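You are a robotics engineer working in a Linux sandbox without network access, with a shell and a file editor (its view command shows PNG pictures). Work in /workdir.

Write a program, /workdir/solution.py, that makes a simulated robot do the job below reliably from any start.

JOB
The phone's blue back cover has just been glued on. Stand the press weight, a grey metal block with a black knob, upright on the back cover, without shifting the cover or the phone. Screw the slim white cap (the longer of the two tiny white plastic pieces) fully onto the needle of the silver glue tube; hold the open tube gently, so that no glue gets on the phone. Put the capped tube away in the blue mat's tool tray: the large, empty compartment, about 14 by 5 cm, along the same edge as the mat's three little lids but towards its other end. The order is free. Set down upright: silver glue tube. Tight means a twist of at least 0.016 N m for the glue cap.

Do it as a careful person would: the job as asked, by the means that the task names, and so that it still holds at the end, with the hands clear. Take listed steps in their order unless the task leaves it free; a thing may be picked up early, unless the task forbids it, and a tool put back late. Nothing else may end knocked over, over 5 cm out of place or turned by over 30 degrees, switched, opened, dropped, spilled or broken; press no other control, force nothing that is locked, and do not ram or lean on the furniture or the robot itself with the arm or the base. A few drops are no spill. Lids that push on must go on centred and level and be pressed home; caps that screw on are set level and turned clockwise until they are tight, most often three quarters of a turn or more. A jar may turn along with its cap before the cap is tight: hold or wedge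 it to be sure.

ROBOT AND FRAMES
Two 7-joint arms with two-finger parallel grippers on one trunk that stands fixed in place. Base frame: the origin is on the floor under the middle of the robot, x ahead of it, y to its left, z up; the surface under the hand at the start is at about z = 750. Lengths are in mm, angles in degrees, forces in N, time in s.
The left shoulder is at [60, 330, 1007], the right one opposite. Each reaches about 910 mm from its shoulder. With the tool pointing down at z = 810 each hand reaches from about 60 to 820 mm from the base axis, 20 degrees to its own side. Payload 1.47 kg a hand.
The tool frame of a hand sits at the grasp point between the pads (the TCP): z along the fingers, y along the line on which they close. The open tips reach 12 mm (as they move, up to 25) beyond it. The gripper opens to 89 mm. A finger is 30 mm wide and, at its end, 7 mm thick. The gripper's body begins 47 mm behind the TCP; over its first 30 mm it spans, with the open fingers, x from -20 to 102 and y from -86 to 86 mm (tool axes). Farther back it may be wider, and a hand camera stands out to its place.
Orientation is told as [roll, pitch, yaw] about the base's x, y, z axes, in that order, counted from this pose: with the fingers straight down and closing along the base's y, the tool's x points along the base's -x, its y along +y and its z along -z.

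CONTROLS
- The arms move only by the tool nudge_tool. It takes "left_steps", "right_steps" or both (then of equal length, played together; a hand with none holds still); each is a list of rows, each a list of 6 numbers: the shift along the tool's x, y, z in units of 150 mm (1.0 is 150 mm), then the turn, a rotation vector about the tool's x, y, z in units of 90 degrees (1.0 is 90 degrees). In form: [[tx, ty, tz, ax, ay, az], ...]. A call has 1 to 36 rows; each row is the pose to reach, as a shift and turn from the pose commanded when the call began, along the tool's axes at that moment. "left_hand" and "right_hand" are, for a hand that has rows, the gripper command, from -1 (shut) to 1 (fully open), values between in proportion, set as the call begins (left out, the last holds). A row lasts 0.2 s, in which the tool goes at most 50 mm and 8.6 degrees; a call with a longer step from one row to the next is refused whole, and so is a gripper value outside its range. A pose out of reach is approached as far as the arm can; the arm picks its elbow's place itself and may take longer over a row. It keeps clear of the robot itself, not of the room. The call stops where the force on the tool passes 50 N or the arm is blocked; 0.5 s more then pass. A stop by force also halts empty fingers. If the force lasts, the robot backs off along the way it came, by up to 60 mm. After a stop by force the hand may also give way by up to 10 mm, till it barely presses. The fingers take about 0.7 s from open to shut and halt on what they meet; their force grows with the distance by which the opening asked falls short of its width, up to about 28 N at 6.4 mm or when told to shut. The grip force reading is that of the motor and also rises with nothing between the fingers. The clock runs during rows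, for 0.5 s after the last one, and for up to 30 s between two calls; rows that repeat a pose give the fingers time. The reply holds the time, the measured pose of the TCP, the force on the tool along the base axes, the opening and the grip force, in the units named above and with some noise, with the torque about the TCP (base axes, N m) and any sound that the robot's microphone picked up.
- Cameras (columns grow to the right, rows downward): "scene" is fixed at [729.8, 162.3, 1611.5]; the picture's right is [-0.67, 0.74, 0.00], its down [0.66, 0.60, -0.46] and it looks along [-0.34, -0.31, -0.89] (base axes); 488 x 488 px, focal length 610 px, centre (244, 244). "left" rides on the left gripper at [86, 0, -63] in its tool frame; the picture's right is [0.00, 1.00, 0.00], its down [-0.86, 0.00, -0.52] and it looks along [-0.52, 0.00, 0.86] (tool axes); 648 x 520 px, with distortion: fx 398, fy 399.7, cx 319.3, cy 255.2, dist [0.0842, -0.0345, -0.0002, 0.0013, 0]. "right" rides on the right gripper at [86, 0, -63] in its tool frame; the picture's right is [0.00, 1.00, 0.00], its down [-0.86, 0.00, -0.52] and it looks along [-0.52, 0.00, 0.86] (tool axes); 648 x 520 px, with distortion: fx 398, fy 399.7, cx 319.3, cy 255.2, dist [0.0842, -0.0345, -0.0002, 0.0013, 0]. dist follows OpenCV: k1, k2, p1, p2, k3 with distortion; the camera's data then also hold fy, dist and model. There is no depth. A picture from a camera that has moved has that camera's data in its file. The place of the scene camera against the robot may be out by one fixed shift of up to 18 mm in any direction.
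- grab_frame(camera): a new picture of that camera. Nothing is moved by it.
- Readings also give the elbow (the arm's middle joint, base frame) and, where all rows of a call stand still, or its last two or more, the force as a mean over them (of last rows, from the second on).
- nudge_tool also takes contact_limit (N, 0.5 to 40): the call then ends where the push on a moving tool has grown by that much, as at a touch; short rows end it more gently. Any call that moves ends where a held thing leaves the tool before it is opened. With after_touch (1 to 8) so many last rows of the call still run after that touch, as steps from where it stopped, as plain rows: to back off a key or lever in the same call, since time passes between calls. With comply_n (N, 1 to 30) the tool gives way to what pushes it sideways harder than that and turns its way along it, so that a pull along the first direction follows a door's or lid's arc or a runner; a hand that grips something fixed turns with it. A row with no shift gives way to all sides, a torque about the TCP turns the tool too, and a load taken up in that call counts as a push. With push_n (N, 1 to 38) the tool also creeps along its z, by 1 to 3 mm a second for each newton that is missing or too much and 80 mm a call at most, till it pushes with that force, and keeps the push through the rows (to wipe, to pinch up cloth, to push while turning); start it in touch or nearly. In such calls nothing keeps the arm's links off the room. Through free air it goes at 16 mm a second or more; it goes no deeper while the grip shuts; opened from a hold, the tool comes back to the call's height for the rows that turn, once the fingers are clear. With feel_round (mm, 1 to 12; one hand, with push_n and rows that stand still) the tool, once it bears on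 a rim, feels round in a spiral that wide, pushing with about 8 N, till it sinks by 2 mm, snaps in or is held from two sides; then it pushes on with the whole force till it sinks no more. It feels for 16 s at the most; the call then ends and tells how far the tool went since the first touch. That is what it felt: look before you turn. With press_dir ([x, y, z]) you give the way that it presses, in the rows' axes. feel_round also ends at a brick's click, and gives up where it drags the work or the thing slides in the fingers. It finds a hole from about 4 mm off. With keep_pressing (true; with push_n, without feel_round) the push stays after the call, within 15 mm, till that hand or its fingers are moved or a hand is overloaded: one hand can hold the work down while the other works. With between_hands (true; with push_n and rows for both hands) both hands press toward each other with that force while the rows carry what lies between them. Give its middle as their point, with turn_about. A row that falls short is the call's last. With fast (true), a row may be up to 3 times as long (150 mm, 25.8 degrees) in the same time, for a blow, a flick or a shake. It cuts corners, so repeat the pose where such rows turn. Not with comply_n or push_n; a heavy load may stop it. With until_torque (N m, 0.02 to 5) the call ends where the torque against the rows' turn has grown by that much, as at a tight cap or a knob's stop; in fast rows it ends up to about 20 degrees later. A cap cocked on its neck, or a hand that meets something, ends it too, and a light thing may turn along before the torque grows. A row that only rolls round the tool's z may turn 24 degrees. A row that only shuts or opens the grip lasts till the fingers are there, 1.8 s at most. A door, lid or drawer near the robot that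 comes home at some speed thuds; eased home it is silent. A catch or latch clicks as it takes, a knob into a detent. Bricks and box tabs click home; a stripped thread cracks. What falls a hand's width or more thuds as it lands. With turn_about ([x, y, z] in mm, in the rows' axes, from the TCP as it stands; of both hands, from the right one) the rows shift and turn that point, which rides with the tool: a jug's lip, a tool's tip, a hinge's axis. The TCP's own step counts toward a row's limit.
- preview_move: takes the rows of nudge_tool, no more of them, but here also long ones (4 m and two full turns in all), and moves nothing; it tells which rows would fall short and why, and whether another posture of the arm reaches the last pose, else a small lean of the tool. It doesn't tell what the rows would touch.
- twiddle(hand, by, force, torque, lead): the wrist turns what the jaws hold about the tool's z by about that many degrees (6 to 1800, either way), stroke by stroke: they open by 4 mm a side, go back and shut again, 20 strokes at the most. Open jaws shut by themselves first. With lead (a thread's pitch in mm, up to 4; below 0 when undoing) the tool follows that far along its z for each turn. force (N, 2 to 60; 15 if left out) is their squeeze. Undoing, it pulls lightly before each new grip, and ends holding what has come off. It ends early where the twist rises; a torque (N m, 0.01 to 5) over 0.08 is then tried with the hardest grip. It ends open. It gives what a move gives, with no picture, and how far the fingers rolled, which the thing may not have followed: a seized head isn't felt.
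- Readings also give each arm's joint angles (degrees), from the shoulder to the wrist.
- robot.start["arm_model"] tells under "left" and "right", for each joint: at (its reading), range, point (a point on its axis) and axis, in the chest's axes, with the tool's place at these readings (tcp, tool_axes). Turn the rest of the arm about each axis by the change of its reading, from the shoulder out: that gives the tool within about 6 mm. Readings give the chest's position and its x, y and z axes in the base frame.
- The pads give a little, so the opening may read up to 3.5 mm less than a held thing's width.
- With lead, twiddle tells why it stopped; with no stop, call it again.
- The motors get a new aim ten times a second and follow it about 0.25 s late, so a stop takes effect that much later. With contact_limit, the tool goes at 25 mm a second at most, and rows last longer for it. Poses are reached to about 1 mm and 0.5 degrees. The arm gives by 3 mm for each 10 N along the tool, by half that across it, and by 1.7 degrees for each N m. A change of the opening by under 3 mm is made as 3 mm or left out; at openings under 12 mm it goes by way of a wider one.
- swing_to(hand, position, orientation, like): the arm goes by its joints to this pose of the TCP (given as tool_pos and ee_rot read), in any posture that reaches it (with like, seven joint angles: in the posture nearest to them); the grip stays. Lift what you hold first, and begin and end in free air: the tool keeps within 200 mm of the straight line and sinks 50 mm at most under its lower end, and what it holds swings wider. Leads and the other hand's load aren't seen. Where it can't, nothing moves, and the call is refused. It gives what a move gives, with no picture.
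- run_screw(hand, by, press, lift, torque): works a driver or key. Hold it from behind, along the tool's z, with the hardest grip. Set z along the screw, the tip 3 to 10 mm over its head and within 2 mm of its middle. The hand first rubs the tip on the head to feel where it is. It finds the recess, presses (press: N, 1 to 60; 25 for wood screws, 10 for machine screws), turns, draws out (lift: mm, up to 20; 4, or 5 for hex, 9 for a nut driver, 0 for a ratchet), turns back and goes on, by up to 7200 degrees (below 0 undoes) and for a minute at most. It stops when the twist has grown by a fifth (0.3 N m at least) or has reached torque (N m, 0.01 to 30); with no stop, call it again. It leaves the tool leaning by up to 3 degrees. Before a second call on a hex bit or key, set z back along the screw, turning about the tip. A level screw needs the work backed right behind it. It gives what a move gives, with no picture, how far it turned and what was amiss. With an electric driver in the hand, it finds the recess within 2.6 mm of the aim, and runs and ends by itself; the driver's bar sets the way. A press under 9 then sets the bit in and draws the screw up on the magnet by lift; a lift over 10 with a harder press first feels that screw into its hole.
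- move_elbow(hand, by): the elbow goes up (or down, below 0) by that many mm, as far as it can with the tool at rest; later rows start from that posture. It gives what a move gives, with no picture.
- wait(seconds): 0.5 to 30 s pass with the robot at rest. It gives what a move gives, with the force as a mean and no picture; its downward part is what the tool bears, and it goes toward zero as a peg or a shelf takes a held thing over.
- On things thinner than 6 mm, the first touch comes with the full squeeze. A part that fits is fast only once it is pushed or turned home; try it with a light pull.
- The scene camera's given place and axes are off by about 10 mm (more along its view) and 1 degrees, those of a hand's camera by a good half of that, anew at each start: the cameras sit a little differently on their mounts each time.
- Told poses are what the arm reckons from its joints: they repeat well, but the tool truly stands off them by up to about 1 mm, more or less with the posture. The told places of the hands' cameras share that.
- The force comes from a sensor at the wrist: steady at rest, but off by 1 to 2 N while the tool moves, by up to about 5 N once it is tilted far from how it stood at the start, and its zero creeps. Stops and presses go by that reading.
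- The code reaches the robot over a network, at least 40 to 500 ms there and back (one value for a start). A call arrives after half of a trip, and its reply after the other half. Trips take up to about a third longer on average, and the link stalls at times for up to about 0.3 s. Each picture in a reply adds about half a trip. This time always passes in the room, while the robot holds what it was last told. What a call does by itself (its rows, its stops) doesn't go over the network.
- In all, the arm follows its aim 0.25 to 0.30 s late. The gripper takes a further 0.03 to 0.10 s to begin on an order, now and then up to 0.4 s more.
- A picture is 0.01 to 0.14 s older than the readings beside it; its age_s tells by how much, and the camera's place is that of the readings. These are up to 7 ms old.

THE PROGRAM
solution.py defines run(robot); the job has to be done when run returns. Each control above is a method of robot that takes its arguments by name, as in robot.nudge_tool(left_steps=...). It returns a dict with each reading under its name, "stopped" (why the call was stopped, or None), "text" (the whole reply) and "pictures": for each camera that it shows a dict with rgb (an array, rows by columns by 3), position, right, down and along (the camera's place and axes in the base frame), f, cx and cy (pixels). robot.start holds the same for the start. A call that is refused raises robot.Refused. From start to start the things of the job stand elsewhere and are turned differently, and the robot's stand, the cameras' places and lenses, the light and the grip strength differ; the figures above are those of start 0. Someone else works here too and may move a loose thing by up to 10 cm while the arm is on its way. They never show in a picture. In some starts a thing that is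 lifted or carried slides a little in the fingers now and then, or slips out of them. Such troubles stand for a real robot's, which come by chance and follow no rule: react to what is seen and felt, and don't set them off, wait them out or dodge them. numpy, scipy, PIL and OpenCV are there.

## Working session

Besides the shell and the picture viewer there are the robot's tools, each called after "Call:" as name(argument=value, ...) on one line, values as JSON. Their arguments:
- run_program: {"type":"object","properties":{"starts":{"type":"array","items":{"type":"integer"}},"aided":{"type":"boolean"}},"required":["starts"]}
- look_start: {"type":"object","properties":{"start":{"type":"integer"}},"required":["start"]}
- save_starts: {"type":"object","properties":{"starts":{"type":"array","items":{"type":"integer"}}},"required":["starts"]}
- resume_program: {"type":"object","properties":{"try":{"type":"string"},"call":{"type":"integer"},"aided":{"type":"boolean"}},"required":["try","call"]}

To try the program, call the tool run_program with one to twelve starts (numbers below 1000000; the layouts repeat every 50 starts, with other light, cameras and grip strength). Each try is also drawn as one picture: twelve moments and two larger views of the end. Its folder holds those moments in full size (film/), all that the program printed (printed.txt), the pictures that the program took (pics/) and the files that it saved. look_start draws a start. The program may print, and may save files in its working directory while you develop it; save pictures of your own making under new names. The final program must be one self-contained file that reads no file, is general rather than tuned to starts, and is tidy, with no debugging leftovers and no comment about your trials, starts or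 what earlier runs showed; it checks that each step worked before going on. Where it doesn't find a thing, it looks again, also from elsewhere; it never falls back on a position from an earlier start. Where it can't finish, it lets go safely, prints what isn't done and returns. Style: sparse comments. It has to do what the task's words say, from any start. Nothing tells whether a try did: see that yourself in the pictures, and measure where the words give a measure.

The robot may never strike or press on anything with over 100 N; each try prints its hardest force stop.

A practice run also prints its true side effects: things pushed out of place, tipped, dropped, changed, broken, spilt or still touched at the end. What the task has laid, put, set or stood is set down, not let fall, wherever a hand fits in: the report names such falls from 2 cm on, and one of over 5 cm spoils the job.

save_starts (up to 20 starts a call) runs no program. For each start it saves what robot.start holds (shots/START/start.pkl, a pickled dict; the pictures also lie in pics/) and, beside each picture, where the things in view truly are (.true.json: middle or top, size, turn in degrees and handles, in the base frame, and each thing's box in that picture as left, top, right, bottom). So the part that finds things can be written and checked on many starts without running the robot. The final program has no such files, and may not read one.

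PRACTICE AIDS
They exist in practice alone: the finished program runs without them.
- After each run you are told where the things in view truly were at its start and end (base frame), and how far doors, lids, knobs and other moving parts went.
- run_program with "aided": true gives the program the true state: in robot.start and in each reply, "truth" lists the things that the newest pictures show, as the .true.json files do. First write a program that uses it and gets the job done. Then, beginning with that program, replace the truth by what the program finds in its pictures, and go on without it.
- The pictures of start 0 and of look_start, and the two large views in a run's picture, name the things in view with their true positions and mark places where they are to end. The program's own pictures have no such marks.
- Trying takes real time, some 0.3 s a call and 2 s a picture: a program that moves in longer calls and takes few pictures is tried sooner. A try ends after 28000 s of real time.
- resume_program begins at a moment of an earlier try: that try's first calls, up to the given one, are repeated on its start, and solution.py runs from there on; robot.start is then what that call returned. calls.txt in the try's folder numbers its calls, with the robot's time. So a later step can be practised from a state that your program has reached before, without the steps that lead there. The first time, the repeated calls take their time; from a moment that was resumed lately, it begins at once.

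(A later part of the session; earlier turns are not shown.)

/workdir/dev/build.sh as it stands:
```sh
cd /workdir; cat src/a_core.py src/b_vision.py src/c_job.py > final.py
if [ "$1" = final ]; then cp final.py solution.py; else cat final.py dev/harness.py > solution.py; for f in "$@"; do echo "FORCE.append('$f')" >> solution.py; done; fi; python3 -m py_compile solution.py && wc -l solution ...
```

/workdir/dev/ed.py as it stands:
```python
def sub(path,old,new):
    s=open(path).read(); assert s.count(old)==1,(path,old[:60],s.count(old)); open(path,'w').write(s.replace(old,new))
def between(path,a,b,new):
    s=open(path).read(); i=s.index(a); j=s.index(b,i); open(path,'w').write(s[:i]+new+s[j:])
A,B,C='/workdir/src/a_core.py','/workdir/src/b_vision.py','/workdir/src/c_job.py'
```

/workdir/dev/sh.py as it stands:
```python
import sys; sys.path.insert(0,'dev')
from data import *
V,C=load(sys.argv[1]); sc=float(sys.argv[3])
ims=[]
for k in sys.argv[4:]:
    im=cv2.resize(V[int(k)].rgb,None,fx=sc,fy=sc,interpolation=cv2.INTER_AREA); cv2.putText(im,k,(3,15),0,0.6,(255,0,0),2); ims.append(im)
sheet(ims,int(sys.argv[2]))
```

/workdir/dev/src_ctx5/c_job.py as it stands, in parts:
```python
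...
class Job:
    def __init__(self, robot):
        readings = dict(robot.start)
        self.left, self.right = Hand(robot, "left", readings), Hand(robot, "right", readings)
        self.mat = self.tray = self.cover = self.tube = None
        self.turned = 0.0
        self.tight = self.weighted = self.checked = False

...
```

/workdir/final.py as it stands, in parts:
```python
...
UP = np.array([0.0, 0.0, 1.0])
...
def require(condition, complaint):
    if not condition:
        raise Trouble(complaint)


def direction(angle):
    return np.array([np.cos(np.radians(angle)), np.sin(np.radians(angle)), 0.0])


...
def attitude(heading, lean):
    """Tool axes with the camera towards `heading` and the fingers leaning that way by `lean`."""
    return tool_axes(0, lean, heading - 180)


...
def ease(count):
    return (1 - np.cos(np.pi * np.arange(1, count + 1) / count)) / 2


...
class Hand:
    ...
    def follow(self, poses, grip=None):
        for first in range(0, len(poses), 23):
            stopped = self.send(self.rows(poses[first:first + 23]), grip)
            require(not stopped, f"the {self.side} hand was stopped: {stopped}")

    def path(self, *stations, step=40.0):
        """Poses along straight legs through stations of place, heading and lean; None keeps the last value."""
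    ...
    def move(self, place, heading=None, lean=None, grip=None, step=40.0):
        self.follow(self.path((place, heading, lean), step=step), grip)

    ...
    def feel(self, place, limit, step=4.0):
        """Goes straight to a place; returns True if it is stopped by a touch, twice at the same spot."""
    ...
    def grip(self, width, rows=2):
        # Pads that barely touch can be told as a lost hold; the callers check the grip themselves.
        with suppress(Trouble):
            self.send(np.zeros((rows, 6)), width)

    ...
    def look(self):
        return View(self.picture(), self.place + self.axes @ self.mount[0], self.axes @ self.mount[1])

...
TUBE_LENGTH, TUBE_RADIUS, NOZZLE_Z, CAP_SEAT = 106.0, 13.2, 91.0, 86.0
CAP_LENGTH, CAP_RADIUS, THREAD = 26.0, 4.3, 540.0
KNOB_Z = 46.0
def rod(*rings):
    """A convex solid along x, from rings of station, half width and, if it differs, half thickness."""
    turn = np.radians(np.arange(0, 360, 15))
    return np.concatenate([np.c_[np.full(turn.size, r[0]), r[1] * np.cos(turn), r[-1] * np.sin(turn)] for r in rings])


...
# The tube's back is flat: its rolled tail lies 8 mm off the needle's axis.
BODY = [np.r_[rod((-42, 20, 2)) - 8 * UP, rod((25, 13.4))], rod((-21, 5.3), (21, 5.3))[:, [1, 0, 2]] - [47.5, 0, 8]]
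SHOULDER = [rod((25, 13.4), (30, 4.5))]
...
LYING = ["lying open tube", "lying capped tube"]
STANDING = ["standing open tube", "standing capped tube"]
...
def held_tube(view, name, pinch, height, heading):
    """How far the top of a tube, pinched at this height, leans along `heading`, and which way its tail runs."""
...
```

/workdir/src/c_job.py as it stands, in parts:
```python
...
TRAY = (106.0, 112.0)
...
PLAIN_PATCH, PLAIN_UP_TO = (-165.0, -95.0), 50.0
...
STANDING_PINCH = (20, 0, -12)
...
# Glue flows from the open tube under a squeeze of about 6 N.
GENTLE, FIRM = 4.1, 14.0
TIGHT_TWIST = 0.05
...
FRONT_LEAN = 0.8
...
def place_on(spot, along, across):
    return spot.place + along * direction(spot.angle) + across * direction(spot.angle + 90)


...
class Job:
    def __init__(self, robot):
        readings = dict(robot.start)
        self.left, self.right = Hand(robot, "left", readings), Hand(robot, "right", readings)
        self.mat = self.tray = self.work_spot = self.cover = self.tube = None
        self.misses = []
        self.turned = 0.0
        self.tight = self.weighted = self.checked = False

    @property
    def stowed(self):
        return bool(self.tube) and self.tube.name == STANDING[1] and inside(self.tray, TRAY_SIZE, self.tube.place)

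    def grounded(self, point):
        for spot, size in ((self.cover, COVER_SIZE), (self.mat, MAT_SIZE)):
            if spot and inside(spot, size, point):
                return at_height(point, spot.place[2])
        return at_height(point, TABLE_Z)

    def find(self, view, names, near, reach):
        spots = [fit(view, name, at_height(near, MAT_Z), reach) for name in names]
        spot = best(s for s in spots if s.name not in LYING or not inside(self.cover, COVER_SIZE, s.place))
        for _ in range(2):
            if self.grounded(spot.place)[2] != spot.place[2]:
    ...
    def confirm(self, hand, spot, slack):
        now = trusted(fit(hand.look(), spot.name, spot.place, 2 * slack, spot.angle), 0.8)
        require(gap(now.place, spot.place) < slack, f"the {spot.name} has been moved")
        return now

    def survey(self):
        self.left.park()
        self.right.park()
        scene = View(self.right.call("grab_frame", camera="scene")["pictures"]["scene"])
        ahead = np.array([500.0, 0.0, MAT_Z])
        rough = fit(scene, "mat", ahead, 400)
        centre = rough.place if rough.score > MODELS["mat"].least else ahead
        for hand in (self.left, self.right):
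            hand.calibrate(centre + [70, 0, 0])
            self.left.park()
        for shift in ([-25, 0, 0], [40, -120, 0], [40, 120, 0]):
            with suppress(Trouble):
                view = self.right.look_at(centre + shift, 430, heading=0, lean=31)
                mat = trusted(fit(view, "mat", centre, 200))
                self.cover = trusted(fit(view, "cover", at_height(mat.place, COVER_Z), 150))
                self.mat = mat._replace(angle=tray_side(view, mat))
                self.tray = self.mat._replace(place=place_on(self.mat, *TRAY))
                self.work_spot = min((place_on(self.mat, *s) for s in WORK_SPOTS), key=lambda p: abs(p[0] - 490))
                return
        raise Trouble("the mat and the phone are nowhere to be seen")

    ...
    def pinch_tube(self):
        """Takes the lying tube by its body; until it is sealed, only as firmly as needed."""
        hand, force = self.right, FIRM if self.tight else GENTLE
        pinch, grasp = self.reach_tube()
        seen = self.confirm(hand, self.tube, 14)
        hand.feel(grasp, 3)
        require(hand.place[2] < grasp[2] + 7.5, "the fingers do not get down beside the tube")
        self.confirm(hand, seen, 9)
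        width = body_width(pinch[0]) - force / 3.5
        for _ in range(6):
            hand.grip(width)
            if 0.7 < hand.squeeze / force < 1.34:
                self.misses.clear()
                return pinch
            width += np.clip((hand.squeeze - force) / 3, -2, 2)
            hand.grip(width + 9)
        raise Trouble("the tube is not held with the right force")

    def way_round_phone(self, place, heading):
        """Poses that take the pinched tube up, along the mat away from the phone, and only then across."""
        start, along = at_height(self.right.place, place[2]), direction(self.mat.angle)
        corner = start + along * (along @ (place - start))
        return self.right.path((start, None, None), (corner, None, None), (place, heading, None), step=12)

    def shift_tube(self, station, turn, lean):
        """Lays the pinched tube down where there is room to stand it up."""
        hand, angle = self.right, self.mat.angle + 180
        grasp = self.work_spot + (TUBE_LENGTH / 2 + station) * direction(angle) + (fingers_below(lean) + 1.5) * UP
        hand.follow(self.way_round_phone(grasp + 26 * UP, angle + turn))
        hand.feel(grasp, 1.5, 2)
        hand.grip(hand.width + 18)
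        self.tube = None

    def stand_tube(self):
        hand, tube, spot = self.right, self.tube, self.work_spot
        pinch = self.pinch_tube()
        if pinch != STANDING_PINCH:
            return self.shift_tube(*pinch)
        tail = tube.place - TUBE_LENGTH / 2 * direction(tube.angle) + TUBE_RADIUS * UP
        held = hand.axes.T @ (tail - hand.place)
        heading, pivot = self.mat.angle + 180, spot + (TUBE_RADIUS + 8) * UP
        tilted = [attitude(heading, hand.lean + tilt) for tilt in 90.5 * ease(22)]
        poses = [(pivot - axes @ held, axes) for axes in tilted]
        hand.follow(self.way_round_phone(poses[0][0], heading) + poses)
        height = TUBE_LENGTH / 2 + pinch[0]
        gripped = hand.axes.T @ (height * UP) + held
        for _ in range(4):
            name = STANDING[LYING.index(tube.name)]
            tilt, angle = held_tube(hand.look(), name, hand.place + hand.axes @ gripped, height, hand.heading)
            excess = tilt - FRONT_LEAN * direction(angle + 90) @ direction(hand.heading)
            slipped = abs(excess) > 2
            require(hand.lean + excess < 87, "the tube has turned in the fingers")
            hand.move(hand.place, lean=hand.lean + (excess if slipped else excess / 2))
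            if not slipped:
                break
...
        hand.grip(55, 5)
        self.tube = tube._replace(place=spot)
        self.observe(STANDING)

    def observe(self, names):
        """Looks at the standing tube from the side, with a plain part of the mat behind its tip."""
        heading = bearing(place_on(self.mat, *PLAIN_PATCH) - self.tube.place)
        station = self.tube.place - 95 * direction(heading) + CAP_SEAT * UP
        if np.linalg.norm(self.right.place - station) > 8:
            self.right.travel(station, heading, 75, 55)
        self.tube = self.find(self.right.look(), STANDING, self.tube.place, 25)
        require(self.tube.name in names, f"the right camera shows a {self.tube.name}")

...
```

View /workdir/runs/056_start86/film.png

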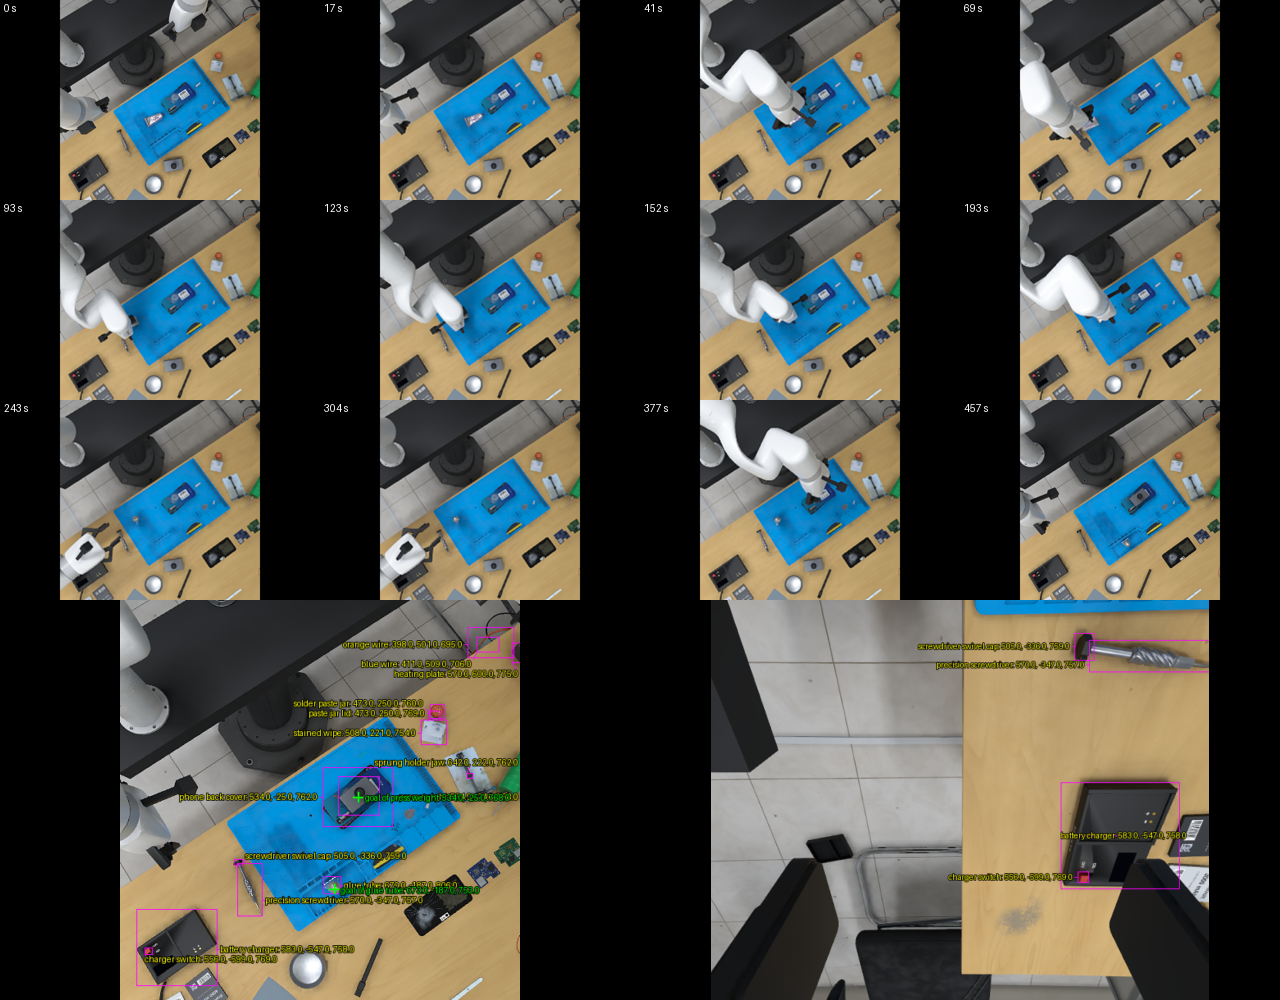

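```bash
cd /workdir && awk '{printf "%s:%s ", $1,$2}' runs/056_start86/calls.txt | cut -c1-1500; printf 'def run(robot):\n    robot.wait(seconds=0.5)\n' > solution.py
```

```text
1:1.8 2:2.7 3:5.2 4:5.9 5:6.0 6:10.4 7:11.4 8:11.5 9:16.0 10:16.8 11:21.1 12:22.1 13:22.1 14:24.7 15:26.6 16:27.4 17:27.5 18:29.5 19:30.3 20:30.4 21:34.5 22:36.2 23:36.3 24:40.6 25:42.4 26:44.4 27:44.5 28:47.5 29:47.5 30:48.9 31:54.0 32:56.7 33:57.9 34:60.2 35:63.7 36:64.5 37:64.5 38:68.9 39:70.0 40:70.1 41:74.5 42:77.3 43:79.2 44:79.3 45:82.1 46:82.2 47:84.0 48:85.2 49:86.7 50:87.9 51:89.0 52:90.2 53:91.9 54:93.1 55:94.2 56:95.4 57:96.6 58:100.1 59:101.3 60:103.6 61:106.5 62:107.3 63:107.4 64:111.1 65:112.1 66:112.1 67:115.8 68:118.7 69:120.7 70:120.7 71:123.5 72:123.5 73:124.9 74:126.1 75:127.2 76:128.4 77:129.6 78:130.8 79:131.9 80:133.1 81:134.3 82:135.4 83:136.6 84:141.8 85:146.9 86:148.9 87:152.5 88:153.2 89:154.4 90:156.8 91:159.0 92:159.8 93:159.9 94:163.5 95:164.5 96:164.6 97:168.3 98:170.2 99:172.2 100:172.3 101:175.2 102:175.3 103:176.7 104:177.8 105:179.2 106:180.4 107:182.1 108:183.2 109:184.4 110:185.6 111:186.8 112:189.6 113:190.9 114:193.3 115:195.6 116:196.9 117:196.9 118:200.5 119:201.4 120:201.5 121:205.1 122:207.1 123:209.0 124:209.1 125:212.1 126:212.1 127:213.5 128:214.7 129:215.8 130:217.1 131:218.2 132:219.4 133:220.6 134:225.7 135:226.9 136:226.9 137:229.7 138:229.8 139:232.1 140:236.2 141:237.3 142:239.2 143:241.6 144:242.8 145:244.5 146:244.6 147:245.5 148:249.0 149:249.8 150:249.8 151:251.4 152:252.4 153:252.5 154:255.0 155:257.9 156:259.8 157:259.9 158:261.6 159:263.5 160:264.6 161:265.4 162:265.5 163:266.9 164:272.3 165:276.0 166:276.1 167:278.7 
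```

Call:
resume_program(try="056_start86", call=34)

```text
start 86: the program ran to its end; ended at 61 s after 1 calls; force stops 0; side effects: none; picture: runs/057_start86/film.png
truly, at the start (base frame, mm): press weight middle [765.0, -217.0, 776.0], turned -115.0 degrees; phone back cover middle [534.0, -25.0, 762.0], turned -90.0 degrees; glue tube middle [551.0, -162.0, 766.0], turned 171.0 degrees; mat tool tray top [672.0, -187.0, 753.0], turned -90.0 degrees; screwdriver swivel cap middle [505.0, -336.0, 759.0], turned to 0.0 degrees (shut 0.0, open 360.0); precision screwdriver middle [570.0, -347.0, 757.0], turned 81.0 degrees; glue cap middle [533.0, 89.0, 757.0], turned -175.0 degrees; sensor ribbon middle [512.0, -68.0, 762.0]; opened phone middle [534.0, -25.0, 757.0], turned -83.0 degrees; paste jar lid middle [473.0, 250.0, 769.0], turned -90.0 degrees; battery charger middle [583.0, -547.0, 758.0], turned -90.0 degrees; solder paste jar middle [473.0, 250.0, 760.0], turned -90.0 degrees; stained wipe middle [508.0, 221.0, 754.0], its own corners [[513.0, 189.0, 750.0], [507.0, 182.0, 751.0], [500.0, 189.0, 752.0], [500.0, 198.0, 753.0]], 31% lying open; charger switch middle [556.0, -599.0, 769.0], slid to 0.0 (shut 0.0, open 10.0); silicone repair mat middle [560.0, -81.0, 754.0], turned -90.0 degrees; holder thumb screw middle [596.0, 232.0, 772.0], turned to 0.0 degrees (shut 0.0, open 360.0)
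truly, at the end (base frame, mm): press weight middle [765.0, -217.0, 776.0], turned -115.0 degrees; phone back cover middle [534.0, -25.0, 762.0], turned -90.0 degrees; glue tube middle [509.0, -292.0, 762.0], turned 178.0 degrees; mat tool tray top [672.0, -187.0, 753.0], turned -90.0 degrees; precision screwdriver middle [570.0, -347.0, 757.0], turned 81.0 degrees; temperature dial middle [477.0, 534.0, 801.0], turned to 0.0 degrees (shut 0.0, open 240.0); paste jar lid middle [473.0, 250.0, 769.0], turned -90.0 degrees; solder paste jar middle [473.0, 250.0, 760.0], turned -90.0 degrees; sensor ribbon middle [512.0, -68.0, 762.0]; purple wire middle [406.0, 371.0, 713.0]; silicone repair mat middle [560.0, -81.0, 754.0], turned -90.0 degrees; stained wipe middle [508.0, 221.0, 754.0], its own corners [[513.0, 189.0, 750.0], [507.0, 182.0, 751.0], [500.0, 189.0, 752.0], [500.0, 198.0, 753.0]], 31% lying open; opened phone middle [534.0, -25.0, 757.0], turned -83.0 degrees; blue wire middle [411.0, 509.0, 706.0]; orange wire middle [398.0, 501.0, 695.0]; holder thumb screw middle [596.0, 232.0, 772.0], turned to 0.0 degrees (shut 0.0, open 360.0)
truly, parts that move: screwdriver swivel cap turns from 0 (shut) to 360 (open) degrees: 0 at the start, 0 to 0 on the way, 0 at the end; charger switch slides from 0 (shut) to 10 (open) mm: 0 at the start, 0 to 0 on the way, 0 at the end; holder thumb screw turns from 0 (shut) to 360 (open) degrees: 0 at the start, 0 to 0 on the way, 0 at the end; holder backstop slides from 0 (shut) to 20 (open) mm: 0 at the start, 0 to 0 on the way, 0 at the end; stripper switch slides from 0 (shut) to 8 (open) mm: 0 at the start, 0 to 0 on the way, 0 at the end; right mat lid turns from 0 (shut) to 150 (open) degrees: -0 at the start, -0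 to -0 on the way, -0 at the end; middle mat lid turns from 0 (shut) to 150 (open) degrees: -0 at the start, -0 to -0 on the way, -0 at the end; left mat lid turns from 0 (shut) to 150 (open) degrees: -0 at the start, -0 to -0 on the way, -0 at the end
```

Call:
resume_program(try="056_start86", call=143)

```text
start 86: the program ran to its end; ended at 250 s after 1 calls; force stops 0; side effects: glue tube broken; picture: runs/058_start86/film.png
truly, at the start (base frame, mm): press weight middle [765.0, -217.0, 776.0], turned -115.0 degrees; phone back cover middle [534.0, -25.0, 762.0], turned -90.0 degrees; glue tube middle [551.0, -162.0, 766.0], turned 171.0 degrees; mat tool tray top [672.0, -187.0, 753.0], turned -90.0 degrees; screwdriver swivel cap middle [505.0, -336.0, 759.0], turned to 0.0 degrees (shut 0.0, open 360.0); precision screwdriver middle [570.0, -347.0, 757.0], turned 81.0 degrees; glue cap middle [533.0, 89.0, 757.0], turned -175.0 degrees; sensor ribbon middle [512.0, -68.0, 762.0]; opened phone middle [534.0, -25.0, 757.0], turned -83.0 degrees; paste jar lid middle [473.0, 250.0, 769.0], turned -90.0 degrees; battery charger middle [583.0, -547.0, 758.0], turned -90.0 degrees; solder paste jar middle [473.0, 250.0, 760.0], turned -90.0 degrees; stained wipe middle [508.0, 221.0, 754.0], its own corners [[513.0, 189.0, 750.0], [507.0, 182.0, 751.0], [500.0, 189.0, 752.0], [500.0, 198.0, 753.0]], 31% lying open; charger switch middle [556.0, -599.0, 769.0], slid to 0.0 (shut 0.0, open 10.0); silicone repair mat middle [560.0, -81.0, 754.0], turned -90.0 degrees; holder thumb screw middle [596.0, 232.0, 772.0], turned to 0.0 degrees (shut 0.0, open 360.0)
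truly, at the end (base frame, mm): press weight middle [765.0, -217.0, 776.0], turned -115.0 degrees; phone back cover middle [534.0, -25.0, 762.0], turned -90.0 degrees; glue tube middle [507.0, -191.0, 761.0], turned -178.0 degrees; mat tool tray top [672.0, -187.0, 753.0], turned -90.0 degrees; precision screwdriver middle [570.0, -347.0, 757.0], turned 81.0 degrees; sensor ribbon middle [512.0, -68.0, 762.0]; temperature dial middle [477.0, 534.0, 801.0], turned to 0.0 degrees (shut 0.0, open 240.0); silicone repair mat middle [560.0, -81.0, 754.0], turned -90.0 degrees; paste jar lid middle [473.0, 250.0, 769.0], turned -90.0 degrees; solder paste jar middle [473.0, 250.0, 760.0], turned -90.0 degrees; purple wire middle [406.0, 371.0, 713.0]; opened phone middle [534.0, -25.0, 757.0], turned -83.0 degrees; stained wipe middle [508.0, 221.0, 754.0], its own corners [[513.0, 189.0, 750.0], [507.0, 182.0, 751.0], [500.0, 189.0, 752.0], [500.0, 198.0, 753.0]], 31% lying open; blue wire middle [411.0, 509.0, 706.0]; orange wire middle [398.0, 501.0, 695.0]; plastic pry card middle [684.0, -47.0, 753.0], turned -90.0 degrees
truly, parts that move: screwdriver swivel cap turns from 0 (shut) to 360 (open) degrees: 0 at the start, 0 to 0 on the way, 0 at the end; charger switch slides from 0 (shut) to 10 (open) mm: 0 at the start, 0 to 0 on the way, 0 at the end; holder thumb screw turns from 0 (shut) to 360 (open) degrees: 0 at the start, 0 to 0 on the way, 0 at the end; temperature dial turns from 0 (shut) to 240 (open) degrees: 0 at the start, 0 to 0 on the way, 0 at the end; holder backstop slides from 0 (shut) to 20 (open) mm: 0 at the start, 0 to 0 on the way, 0 at the end; stripper switch slides from 0 (shut) to 8 (open) mm: 0 at the start, 0 to 0 on the way, 0 at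 the end; right mat lid turns from 0 (shut) to 150 (open) degrees: -0 at the start, -0 to -0 on the way, -0 at the end
```

Call:
resume_program(try="056_start86", call=60)

```text
start 86: the program ran to its end; ended at 105 s after 1 calls; force stops 0; side effects: glue tube broken; picture: runs/059_start86/film.png
truly, at the start (base frame, mm): press weight middle [765.0, -217.0, 776.0], turned -115.0 degrees; phone back cover middle [534.0, -25.0, 762.0], turned -90.0 degrees; glue tube middle [551.0, -162.0, 766.0], turned 171.0 degrees; mat tool tray top [672.0, -187.0, 753.0], turned -90.0 degrees; screwdriver swivel cap middle [505.0, -336.0, 759.0], turned to 0.0 degrees (shut 0.0, open 360.0); precision screwdriver middle [570.0, -347.0, 757.0], turned 81.0 degrees; glue cap middle [533.0, 89.0, 757.0], turned -175.0 degrees; sensor ribbon middle [512.0, -68.0, 762.0]; opened phone middle [534.0, -25.0, 757.0], turned -83.0 degrees; paste jar lid middle [473.0, 250.0, 769.0], turned -90.0 degrees; battery charger middle [583.0, -547.0, 758.0], turned -90.0 degrees; solder paste jar middle [473.0, 250.0, 760.0], turned -90.0 degrees; stained wipe middle [508.0, 221.0, 754.0], its own corners [[513.0, 189.0, 750.0], [507.0, 182.0, 751.0], [500.0, 189.0, 752.0], [500.0, 198.0, 753.0]], 31% lying open; charger switch middle [556.0, -599.0, 769.0], slid to 0.0 (shut 0.0, open 10.0); silicone repair mat middle [560.0, -81.0, 754.0], turned -90.0 degrees; holder thumb screw middle [596.0, 232.0, 772.0], turned to 0.0 degrees (shut 0.0, open 360.0)
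truly, at the end (base frame, mm): press weight middle [765.0, -217.0, 776.0], turned -115.0 degrees; phone back cover middle [534.0, -25.0, 762.0], turned -90.0 degrees; glue tube middle [508.0, -234.0, 762.0], turned 174.0 degrees; mat tool tray top [672.0, -187.0, 753.0], turned -90.0 degrees; screwdriver swivel cap middle [505.0, -336.0, 759.0], turned to 0.1 degrees (shut 0.0, open 360.0); sensor ribbon middle [512.0, -68.0, 762.0]; precision screwdriver middle [570.0, -347.0, 757.0], turned 81.0 degrees; temperature dial middle [477.0, 534.0, 801.0], turned to 0.0 degrees (shut 0.0, open 240.0); silicone repair mat middle [560.0, -81.0, 754.0], turned -90.0 degrees; paste jar lid middle [473.0, 250.0, 769.0], turned -90.0 degrees; solder paste jar middle [473.0, 250.0, 760.0], turned -90.0 degrees; purple wire middle [406.0, 371.0, 713.0]; opened phone middle [534.0, -25.0, 757.0], turned -83.0 degrees; stained wipe middle [508.0, 221.0, 754.0], its own corners [[513.0, 189.0, 750.0], [507.0, 182.0, 751.0], [500.0, 189.0, 752.0], [500.0, 198.0, 753.0]], 31% lying open; blue wire middle [411.0, 509.0, 706.0]; orange wire middle [398.0, 501.0, 695.0]
truly, parts that move: screwdriver swivel cap turns from 0 (shut) to 360 (open) degrees: 0 at the start, 0 to 0.1 on the way, 0.1 at the end; charger switch slides from 0 (shut) to 10 (open) mm: 0 at the start, 0 to 0 on the way, 0 at the end; holder thumb screw turns from 0 (shut) to 360 (open) degrees: 0 at the start, 0 to 0 on the way, 0 at the end; temperature dial turns from 0 (shut) to 240 (open) degrees: 0 at the start, 0 to 0 on the way, 0 at the end; holder backstop slides from 0 (shut) to 20 (open) mm: 0 at the start, 0 to 0 on the way, 0 at the end; stripper switch slides from 0 (shut) to 8 (open) mm: 0 at the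 start, 0 to 0 on the way, 0 at the end; right mat lid turns from 0 (shut) to 150 (open) degrees: -0 at the start, -0 to -0 on the way, -0 at the end
```

Call:
resume_program(try="056_start86", call=57)

```text
start 86: the program ran to its end; ended at 98 s after 1 calls; force stops 0; side effects: glue tube broken; glue tube is still touched; picture: runs/060_start86/film.png
truly, at the start (base frame, mm): press weight middle [765.0, -217.0, 776.0], turned -115.0 degrees; phone back cover middle [534.0, -25.0, 762.0], turned -90.0 degrees; glue tube middle [551.0, -162.0, 766.0], turned 171.0 degrees; mat tool tray top [672.0, -187.0, 753.0], turned -90.0 degrees; screwdriver swivel cap middle [505.0, -336.0, 759.0], turned to 0.0 degrees (shut 0.0, open 360.0); precision screwdriver middle [570.0, -347.0, 757.0], turned 81.0 degrees; glue cap middle [533.0, 89.0, 757.0], turned -175.0 degrees; sensor ribbon middle [512.0, -68.0, 762.0]; opened phone middle [534.0, -25.0, 757.0], turned -83.0 degrees; paste jar lid middle [473.0, 250.0, 769.0], turned -90.0 degrees; battery charger middle [583.0, -547.0, 758.0], turned -90.0 degrees; solder paste jar middle [473.0, 250.0, 760.0], turned -90.0 degrees; stained wipe middle [508.0, 221.0, 754.0], its own corners [[513.0, 189.0, 750.0], [507.0, 182.0, 751.0], [500.0, 189.0, 752.0], [500.0, 198.0, 753.0]], 31% lying open; charger switch middle [556.0, -599.0, 769.0], slid to 0.0 (shut 0.0, open 10.0); silicone repair mat middle [560.0, -81.0, 754.0], turned -90.0 degrees; holder thumb screw middle [596.0, 232.0, 772.0], turned to 0.0 degrees (shut 0.0, open 360.0)
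truly, at the end (base frame, mm): press weight middle [765.0, -217.0, 776.0], turned -115.0 degrees; phone back cover middle [534.0, -25.0, 762.0], turned -90.0 degrees; glue tube middle [507.0, -292.0, 762.0], turned 177.0 degrees; mat tool tray top [672.0, -187.0, 753.0], turned -90.0 degrees; screwdriver swivel cap middle [505.0, -336.0, 759.0], turned to 0.1 degrees (shut 0.0, open 360.0); precision screwdriver middle [570.0, -347.0, 757.0], turned 81.0 degrees; silicone repair mat middle [560.0, -81.0, 754.0], turned -90.0 degrees; battery charger middle [583.0, -547.0, 758.0], turned -90.0 degrees; temperature dial middle [477.0, 534.0, 801.0], turned to 0.0 degrees (shut 0.0, open 240.0); paste jar lid middle [473.0, 250.0, 769.0], turned -90.0 degrees; opened phone middle [534.0, -25.0, 757.0], turned -83.0 degrees; steel parts dish middle [785.0, -335.0, 758.0], turned -90.0 degrees; solder paste jar middle [473.0, 250.0, 760.0], turned -90.0 degrees; purple wire middle [406.0, 371.0, 713.0]; charger switch middle [556.0, -599.0, 769.0], slid to 0.0 (shut 0.0, open 10.0); stained wipe middle [508.0, 221.0, 754.0], its own corners [[513.0, 189.0, 750.0], [507.0, 182.0, 751.0], [500.0, 189.0, 752.0], [500.0, 198.0, 753.0]], 31% lying open
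truly, parts that move: screwdriver swivel cap turns from 0 (shut) to 360 (open) degrees: 0 at the start, 0 to 0.1 on the way, 0.1 at the end; charger switch slides from 0 (shut) to 10 (open) mm: 0 at the start, 0 to 0 on the way, 0 at the end; holder thumb screw turns from 0 (shut) to 360 (open) degrees: 0 at the start, 0 to 0 on the way, 0 at the end; temperature dial turns from 0 (shut) to 240 (open) degrees: 0 at the start, 0 to 0 on the way, 0 at the end; holder backstop slides from 0 (shut) to 20 (open) mm: 0 at the start, 0 to 0 on the way, 0 at the end; stripper switch slides from 0 (shut) to 8 (open) mm: 0 at the start, 0 to 0 on the way, 0 at the end
```

```bash
cd /workdir && python3 dev/sh.py 056_start86 3 0.66 6 7 8 10 11 12
```

```text
(no output)
```

View /workdir/pics/m.png

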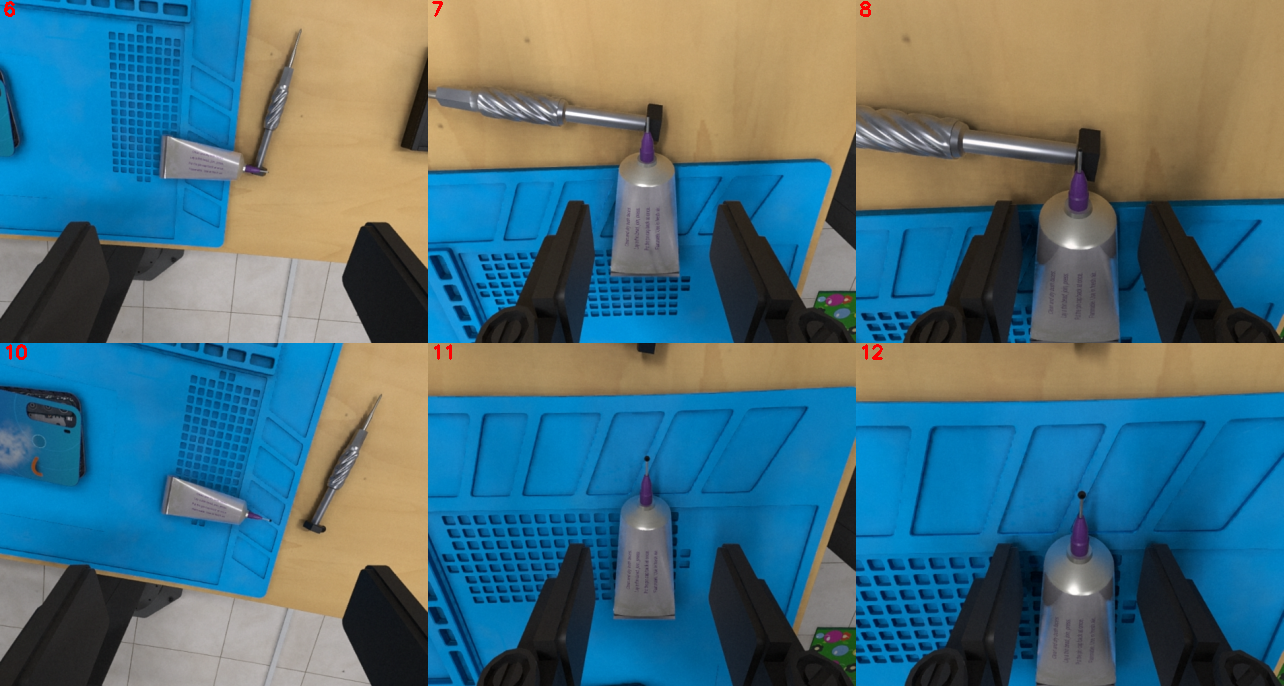

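Call:
resume_program(try="056_start86", call=49)

```text
start 86: the program ran to its end; ended at 88 s after 1 calls; force stops 0; side effects: glue tube broken; glue tube is still touched; picture: runs/061_start86/film.png
truly, at the start (base frame, mm): press weight middle [765.0, -217.0, 776.0], turned -115.0 degrees; phone back cover middle [534.0, -25.0, 762.0], turned -90.0 degrees; glue tube middle [551.0, -162.0, 766.0], turned 171.0 degrees; mat tool tray top [672.0, -187.0, 753.0], turned -90.0 degrees; screwdriver swivel cap middle [505.0, -336.0, 759.0], turned to 0.0 degrees (shut 0.0, open 360.0); precision screwdriver middle [570.0, -347.0, 757.0], turned 81.0 degrees; glue cap middle [533.0, 89.0, 757.0], turned -175.0 degrees; sensor ribbon middle [512.0, -68.0, 762.0]; opened phone middle [534.0, -25.0, 757.0], turned -83.0 degrees; paste jar lid middle [473.0, 250.0, 769.0], turned -90.0 degrees; battery charger middle [583.0, -547.0, 758.0], turned -90.0 degrees; solder paste jar middle [473.0, 250.0, 760.0], turned -90.0 degrees; stained wipe middle [508.0, 221.0, 754.0], its own corners [[513.0, 189.0, 750.0], [507.0, 182.0, 751.0], [500.0, 189.0, 752.0], [500.0, 198.0, 753.0]], 31% lying open; charger switch middle [556.0, -599.0, 769.0], slid to 0.0 (shut 0.0, open 10.0); silicone repair mat middle [560.0, -81.0, 754.0], turned -90.0 degrees; holder thumb screw middle [596.0, 232.0, 772.0], turned to 0.0 degrees (shut 0.0, open 360.0)
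truly, at the end (base frame, mm): press weight middle [765.0, -217.0, 776.0], turned -115.0 degrees; phone back cover middle [534.0, -25.0, 762.0], turned -90.0 degrees; glue tube middle [507.0, -292.0, 762.0], turned 177.0 degrees; mat tool tray top [672.0, -187.0, 753.0], turned -90.0 degrees; screwdriver swivel cap middle [505.0, -336.0, 759.0], turned to 0.0 degrees (shut 0.0, open 360.0); precision screwdriver middle [570.0, -347.0, 757.0], turned 81.0 degrees; silicone repair mat middle [560.0, -81.0, 754.0], turned -90.0 degrees; battery charger middle [583.0, -547.0, 758.0], turned -90.0 degrees; temperature dial middle [477.0, 534.0, 801.0], turned to 0.0 degrees (shut 0.0, open 240.0); paste jar lid middle [473.0, 250.0, 769.0], turned -90.0 degrees; opened phone middle [534.0, -25.0, 757.0], turned -83.0 degrees; steel parts dish middle [785.0, -335.0, 758.0], turned -90.0 degrees; solder paste jar middle [473.0, 250.0, 760.0], turned -90.0 degrees; purple wire middle [406.0, 371.0, 713.0]; charger switch middle [556.0, -599.0, 769.0], slid to 0.0 (shut 0.0, open 10.0); spare battery middle [700.0, -545.0, 752.0], turned -87.0 degrees
truly, parts that move: screwdriver swivel cap turns from 0 (shut) to 360 (open) degrees: 0 at the start, 0 to 0 on the way, 0 at the end; charger switch slides from 0 (shut) to 10 (open) mm: 0 at the start, 0 to 0 on the way, 0 at the end; holder thumb screw turns from 0 (shut) to 360 (open) degrees: 0 at the start, 0 to 0 on the way, 0 at the end; temperature dial turns from 0 (shut) to 240 (open) degrees: 0 at the start, 0 to 0 on the way, 0 at the end; holder backstop slides from 0 (shut) to 20 (open) mm: 0 at the start, 0 to 0 on the way, 0 at the end; stripper switch slides from 0 (shut) to 8 (open) mm: 0 at the start, 0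 to 0 on the way, 0 at the end
```

```bash
cd /workdir && python3 - <<'E'
import sys; sys.path.insert(0,'dev')
from ed import *
sub(B,'CAP_LENGTH, CAP_RADIUS, THREAD','TAIL_STATION, TAIL_RADIUS = -47.5, 5.3\nCAP_LENGTH, CAP_RADIUS, THREAD')
sub(B,'''BODY = [np.r_[rod((-42, 20, 2)) - 8 * UP, rod((25, 13.4))], rod((-21, 5.3), (21, 5.3))[:, [1, 0, 2]] - [47.5, 0, 8]]''',
'''TAIL = rod((-21, TAIL_RADIUS), (21, TAIL_RADIUS))[:, [1, 0, 2]] + [TAIL_STATION, 0, -8]
BODY = [np.r_[rod((-42, 20, 2)) - 8 * UP, rod((25, 13.4))], TAIL]''')
sub(C,'WORK_SPOTS = [(160.0, across) for across in (-50.0, -20.0, 10.0, 35.0)]','WORK_SPOTS = [(140.0, across) for across in (-42.0, -20.0, 10.0, 35.0)]')
sub(C,'GENTLE, FIRM = 4.1, 14.0','GENTLE, FIRM = 4.6, 14.0')
sub(C,'self.mat = self.tray = self.work_spot = self.cover','self.mat = self.tray = self.cover')
sub(C,'''                self.work_spot = min((place_on(self.mat, *s) for s in WORK_SPOTS), key=lambda p: abs(p[0] - 490))
''','')
sub(C,'''    def grounded(self, point):''','''    @property
    def work_spot(self):
        """Where the tube is stood up: within both arms' reach, with room to fall over, and clear of the weight."""
        spots = (place_on(self.mat, along + 20 * self.weighted, across) for along, across in WORK_SPOTS)
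        return min(spots, key=lambda spot: abs(spot[0] - 490))

    def grounded(self, point):''')
sub(C,'''        seen = self.confirm(hand, self.tube, 14)
        hand.feel(grasp, 3)
''','''        seen, between = self.confirm(hand, self.tube, 14), hand.axes[:, 1]
        hand.feel(grasp + between * (between @ (seen.place - self.tube.place)), 3)
''')
sub(C,'''        for _ in range(6):
            hand.grip(width)
            if 0.7 < hand.squeeze / force < 1.34:''','''        for _ in range(7):
            hand.grip(width)
            if 0.72 < hand.squeeze / force < 1.26:''')
sub(C,'grasp = self.work_spot + (TUBE_LENGTH / 2 + station) * direction(angle)','grasp = self.work_spot + (station - TAIL_STATION) * direction(angle)')
between(C,'    def stand_tube(','    def observe(','''    def stand_tube(self):
        """Tips the tube up about its tail, which stays just above the mat."""
        hand, tube, pinch = self.right, self.tube, self.pinch_tube()
        if pinch != STANDING_PINCH:
            return self.shift_tube(*pinch)
        tail, pinched = (hand.axes.T @ (place_on(tube, station, 0) + radius * UP - hand.place) * [1, 0, 1]
                         for station, radius in ((TAIL_STATION, TAIL_RADIUS), (pinch[0], TUBE_RADIUS)))
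        heading, pivot = self.mat.angle + 180, self.work_spot + (TAIL_RADIUS + 4.5) * UP
        tilted = [attitude(heading, hand.lean + tilt) for tilt in 90.5 * ease(22)]
        poses = [(pivot - axes @ tail, axes) for axes in tilted]
        hand.follow(self.way_round_phone(poses[0][0], heading) + poses)
        self.plumb(STANDING[LYING.index(tube.name)], pinched)
        require(hand.feel(hand.place - 40 * UP, 1.0, 1.3), "the tube does not touch the mat")
        hand.grip(55, 5)
        self.tube = tube._replace(place=self.grounded(hand.place + hand.axes @ pinched))
        self.observe(STANDING)

    def plumb(self, name, pinched):
        """Corrects the lean of the tube that hangs from this point of the tool frame."""
        hand, height = self.right, TUBE_LENGTH / 2 + STANDING_PINCH[0]
        for _ in range(4):
            tilt, angle = held_tube(hand.look(), name, hand.place + hand.axes @ pinched, height, hand.heading)
            excess = tilt - FRONT_LEAN * direction(angle + 90) @ direction(hand.heading)
            require(hand.lean + excess < 87, "the tube has turned in the fingers")
            if abs(excess) < 2:
                return hand.move(hand.place, lean=hand.lean + excess / 2)
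            hand.move(hand.place + 5 * UP, lean=hand.lean + excess)

''')
E
bash dev/build.sh
```

```text
971 solution.py
```

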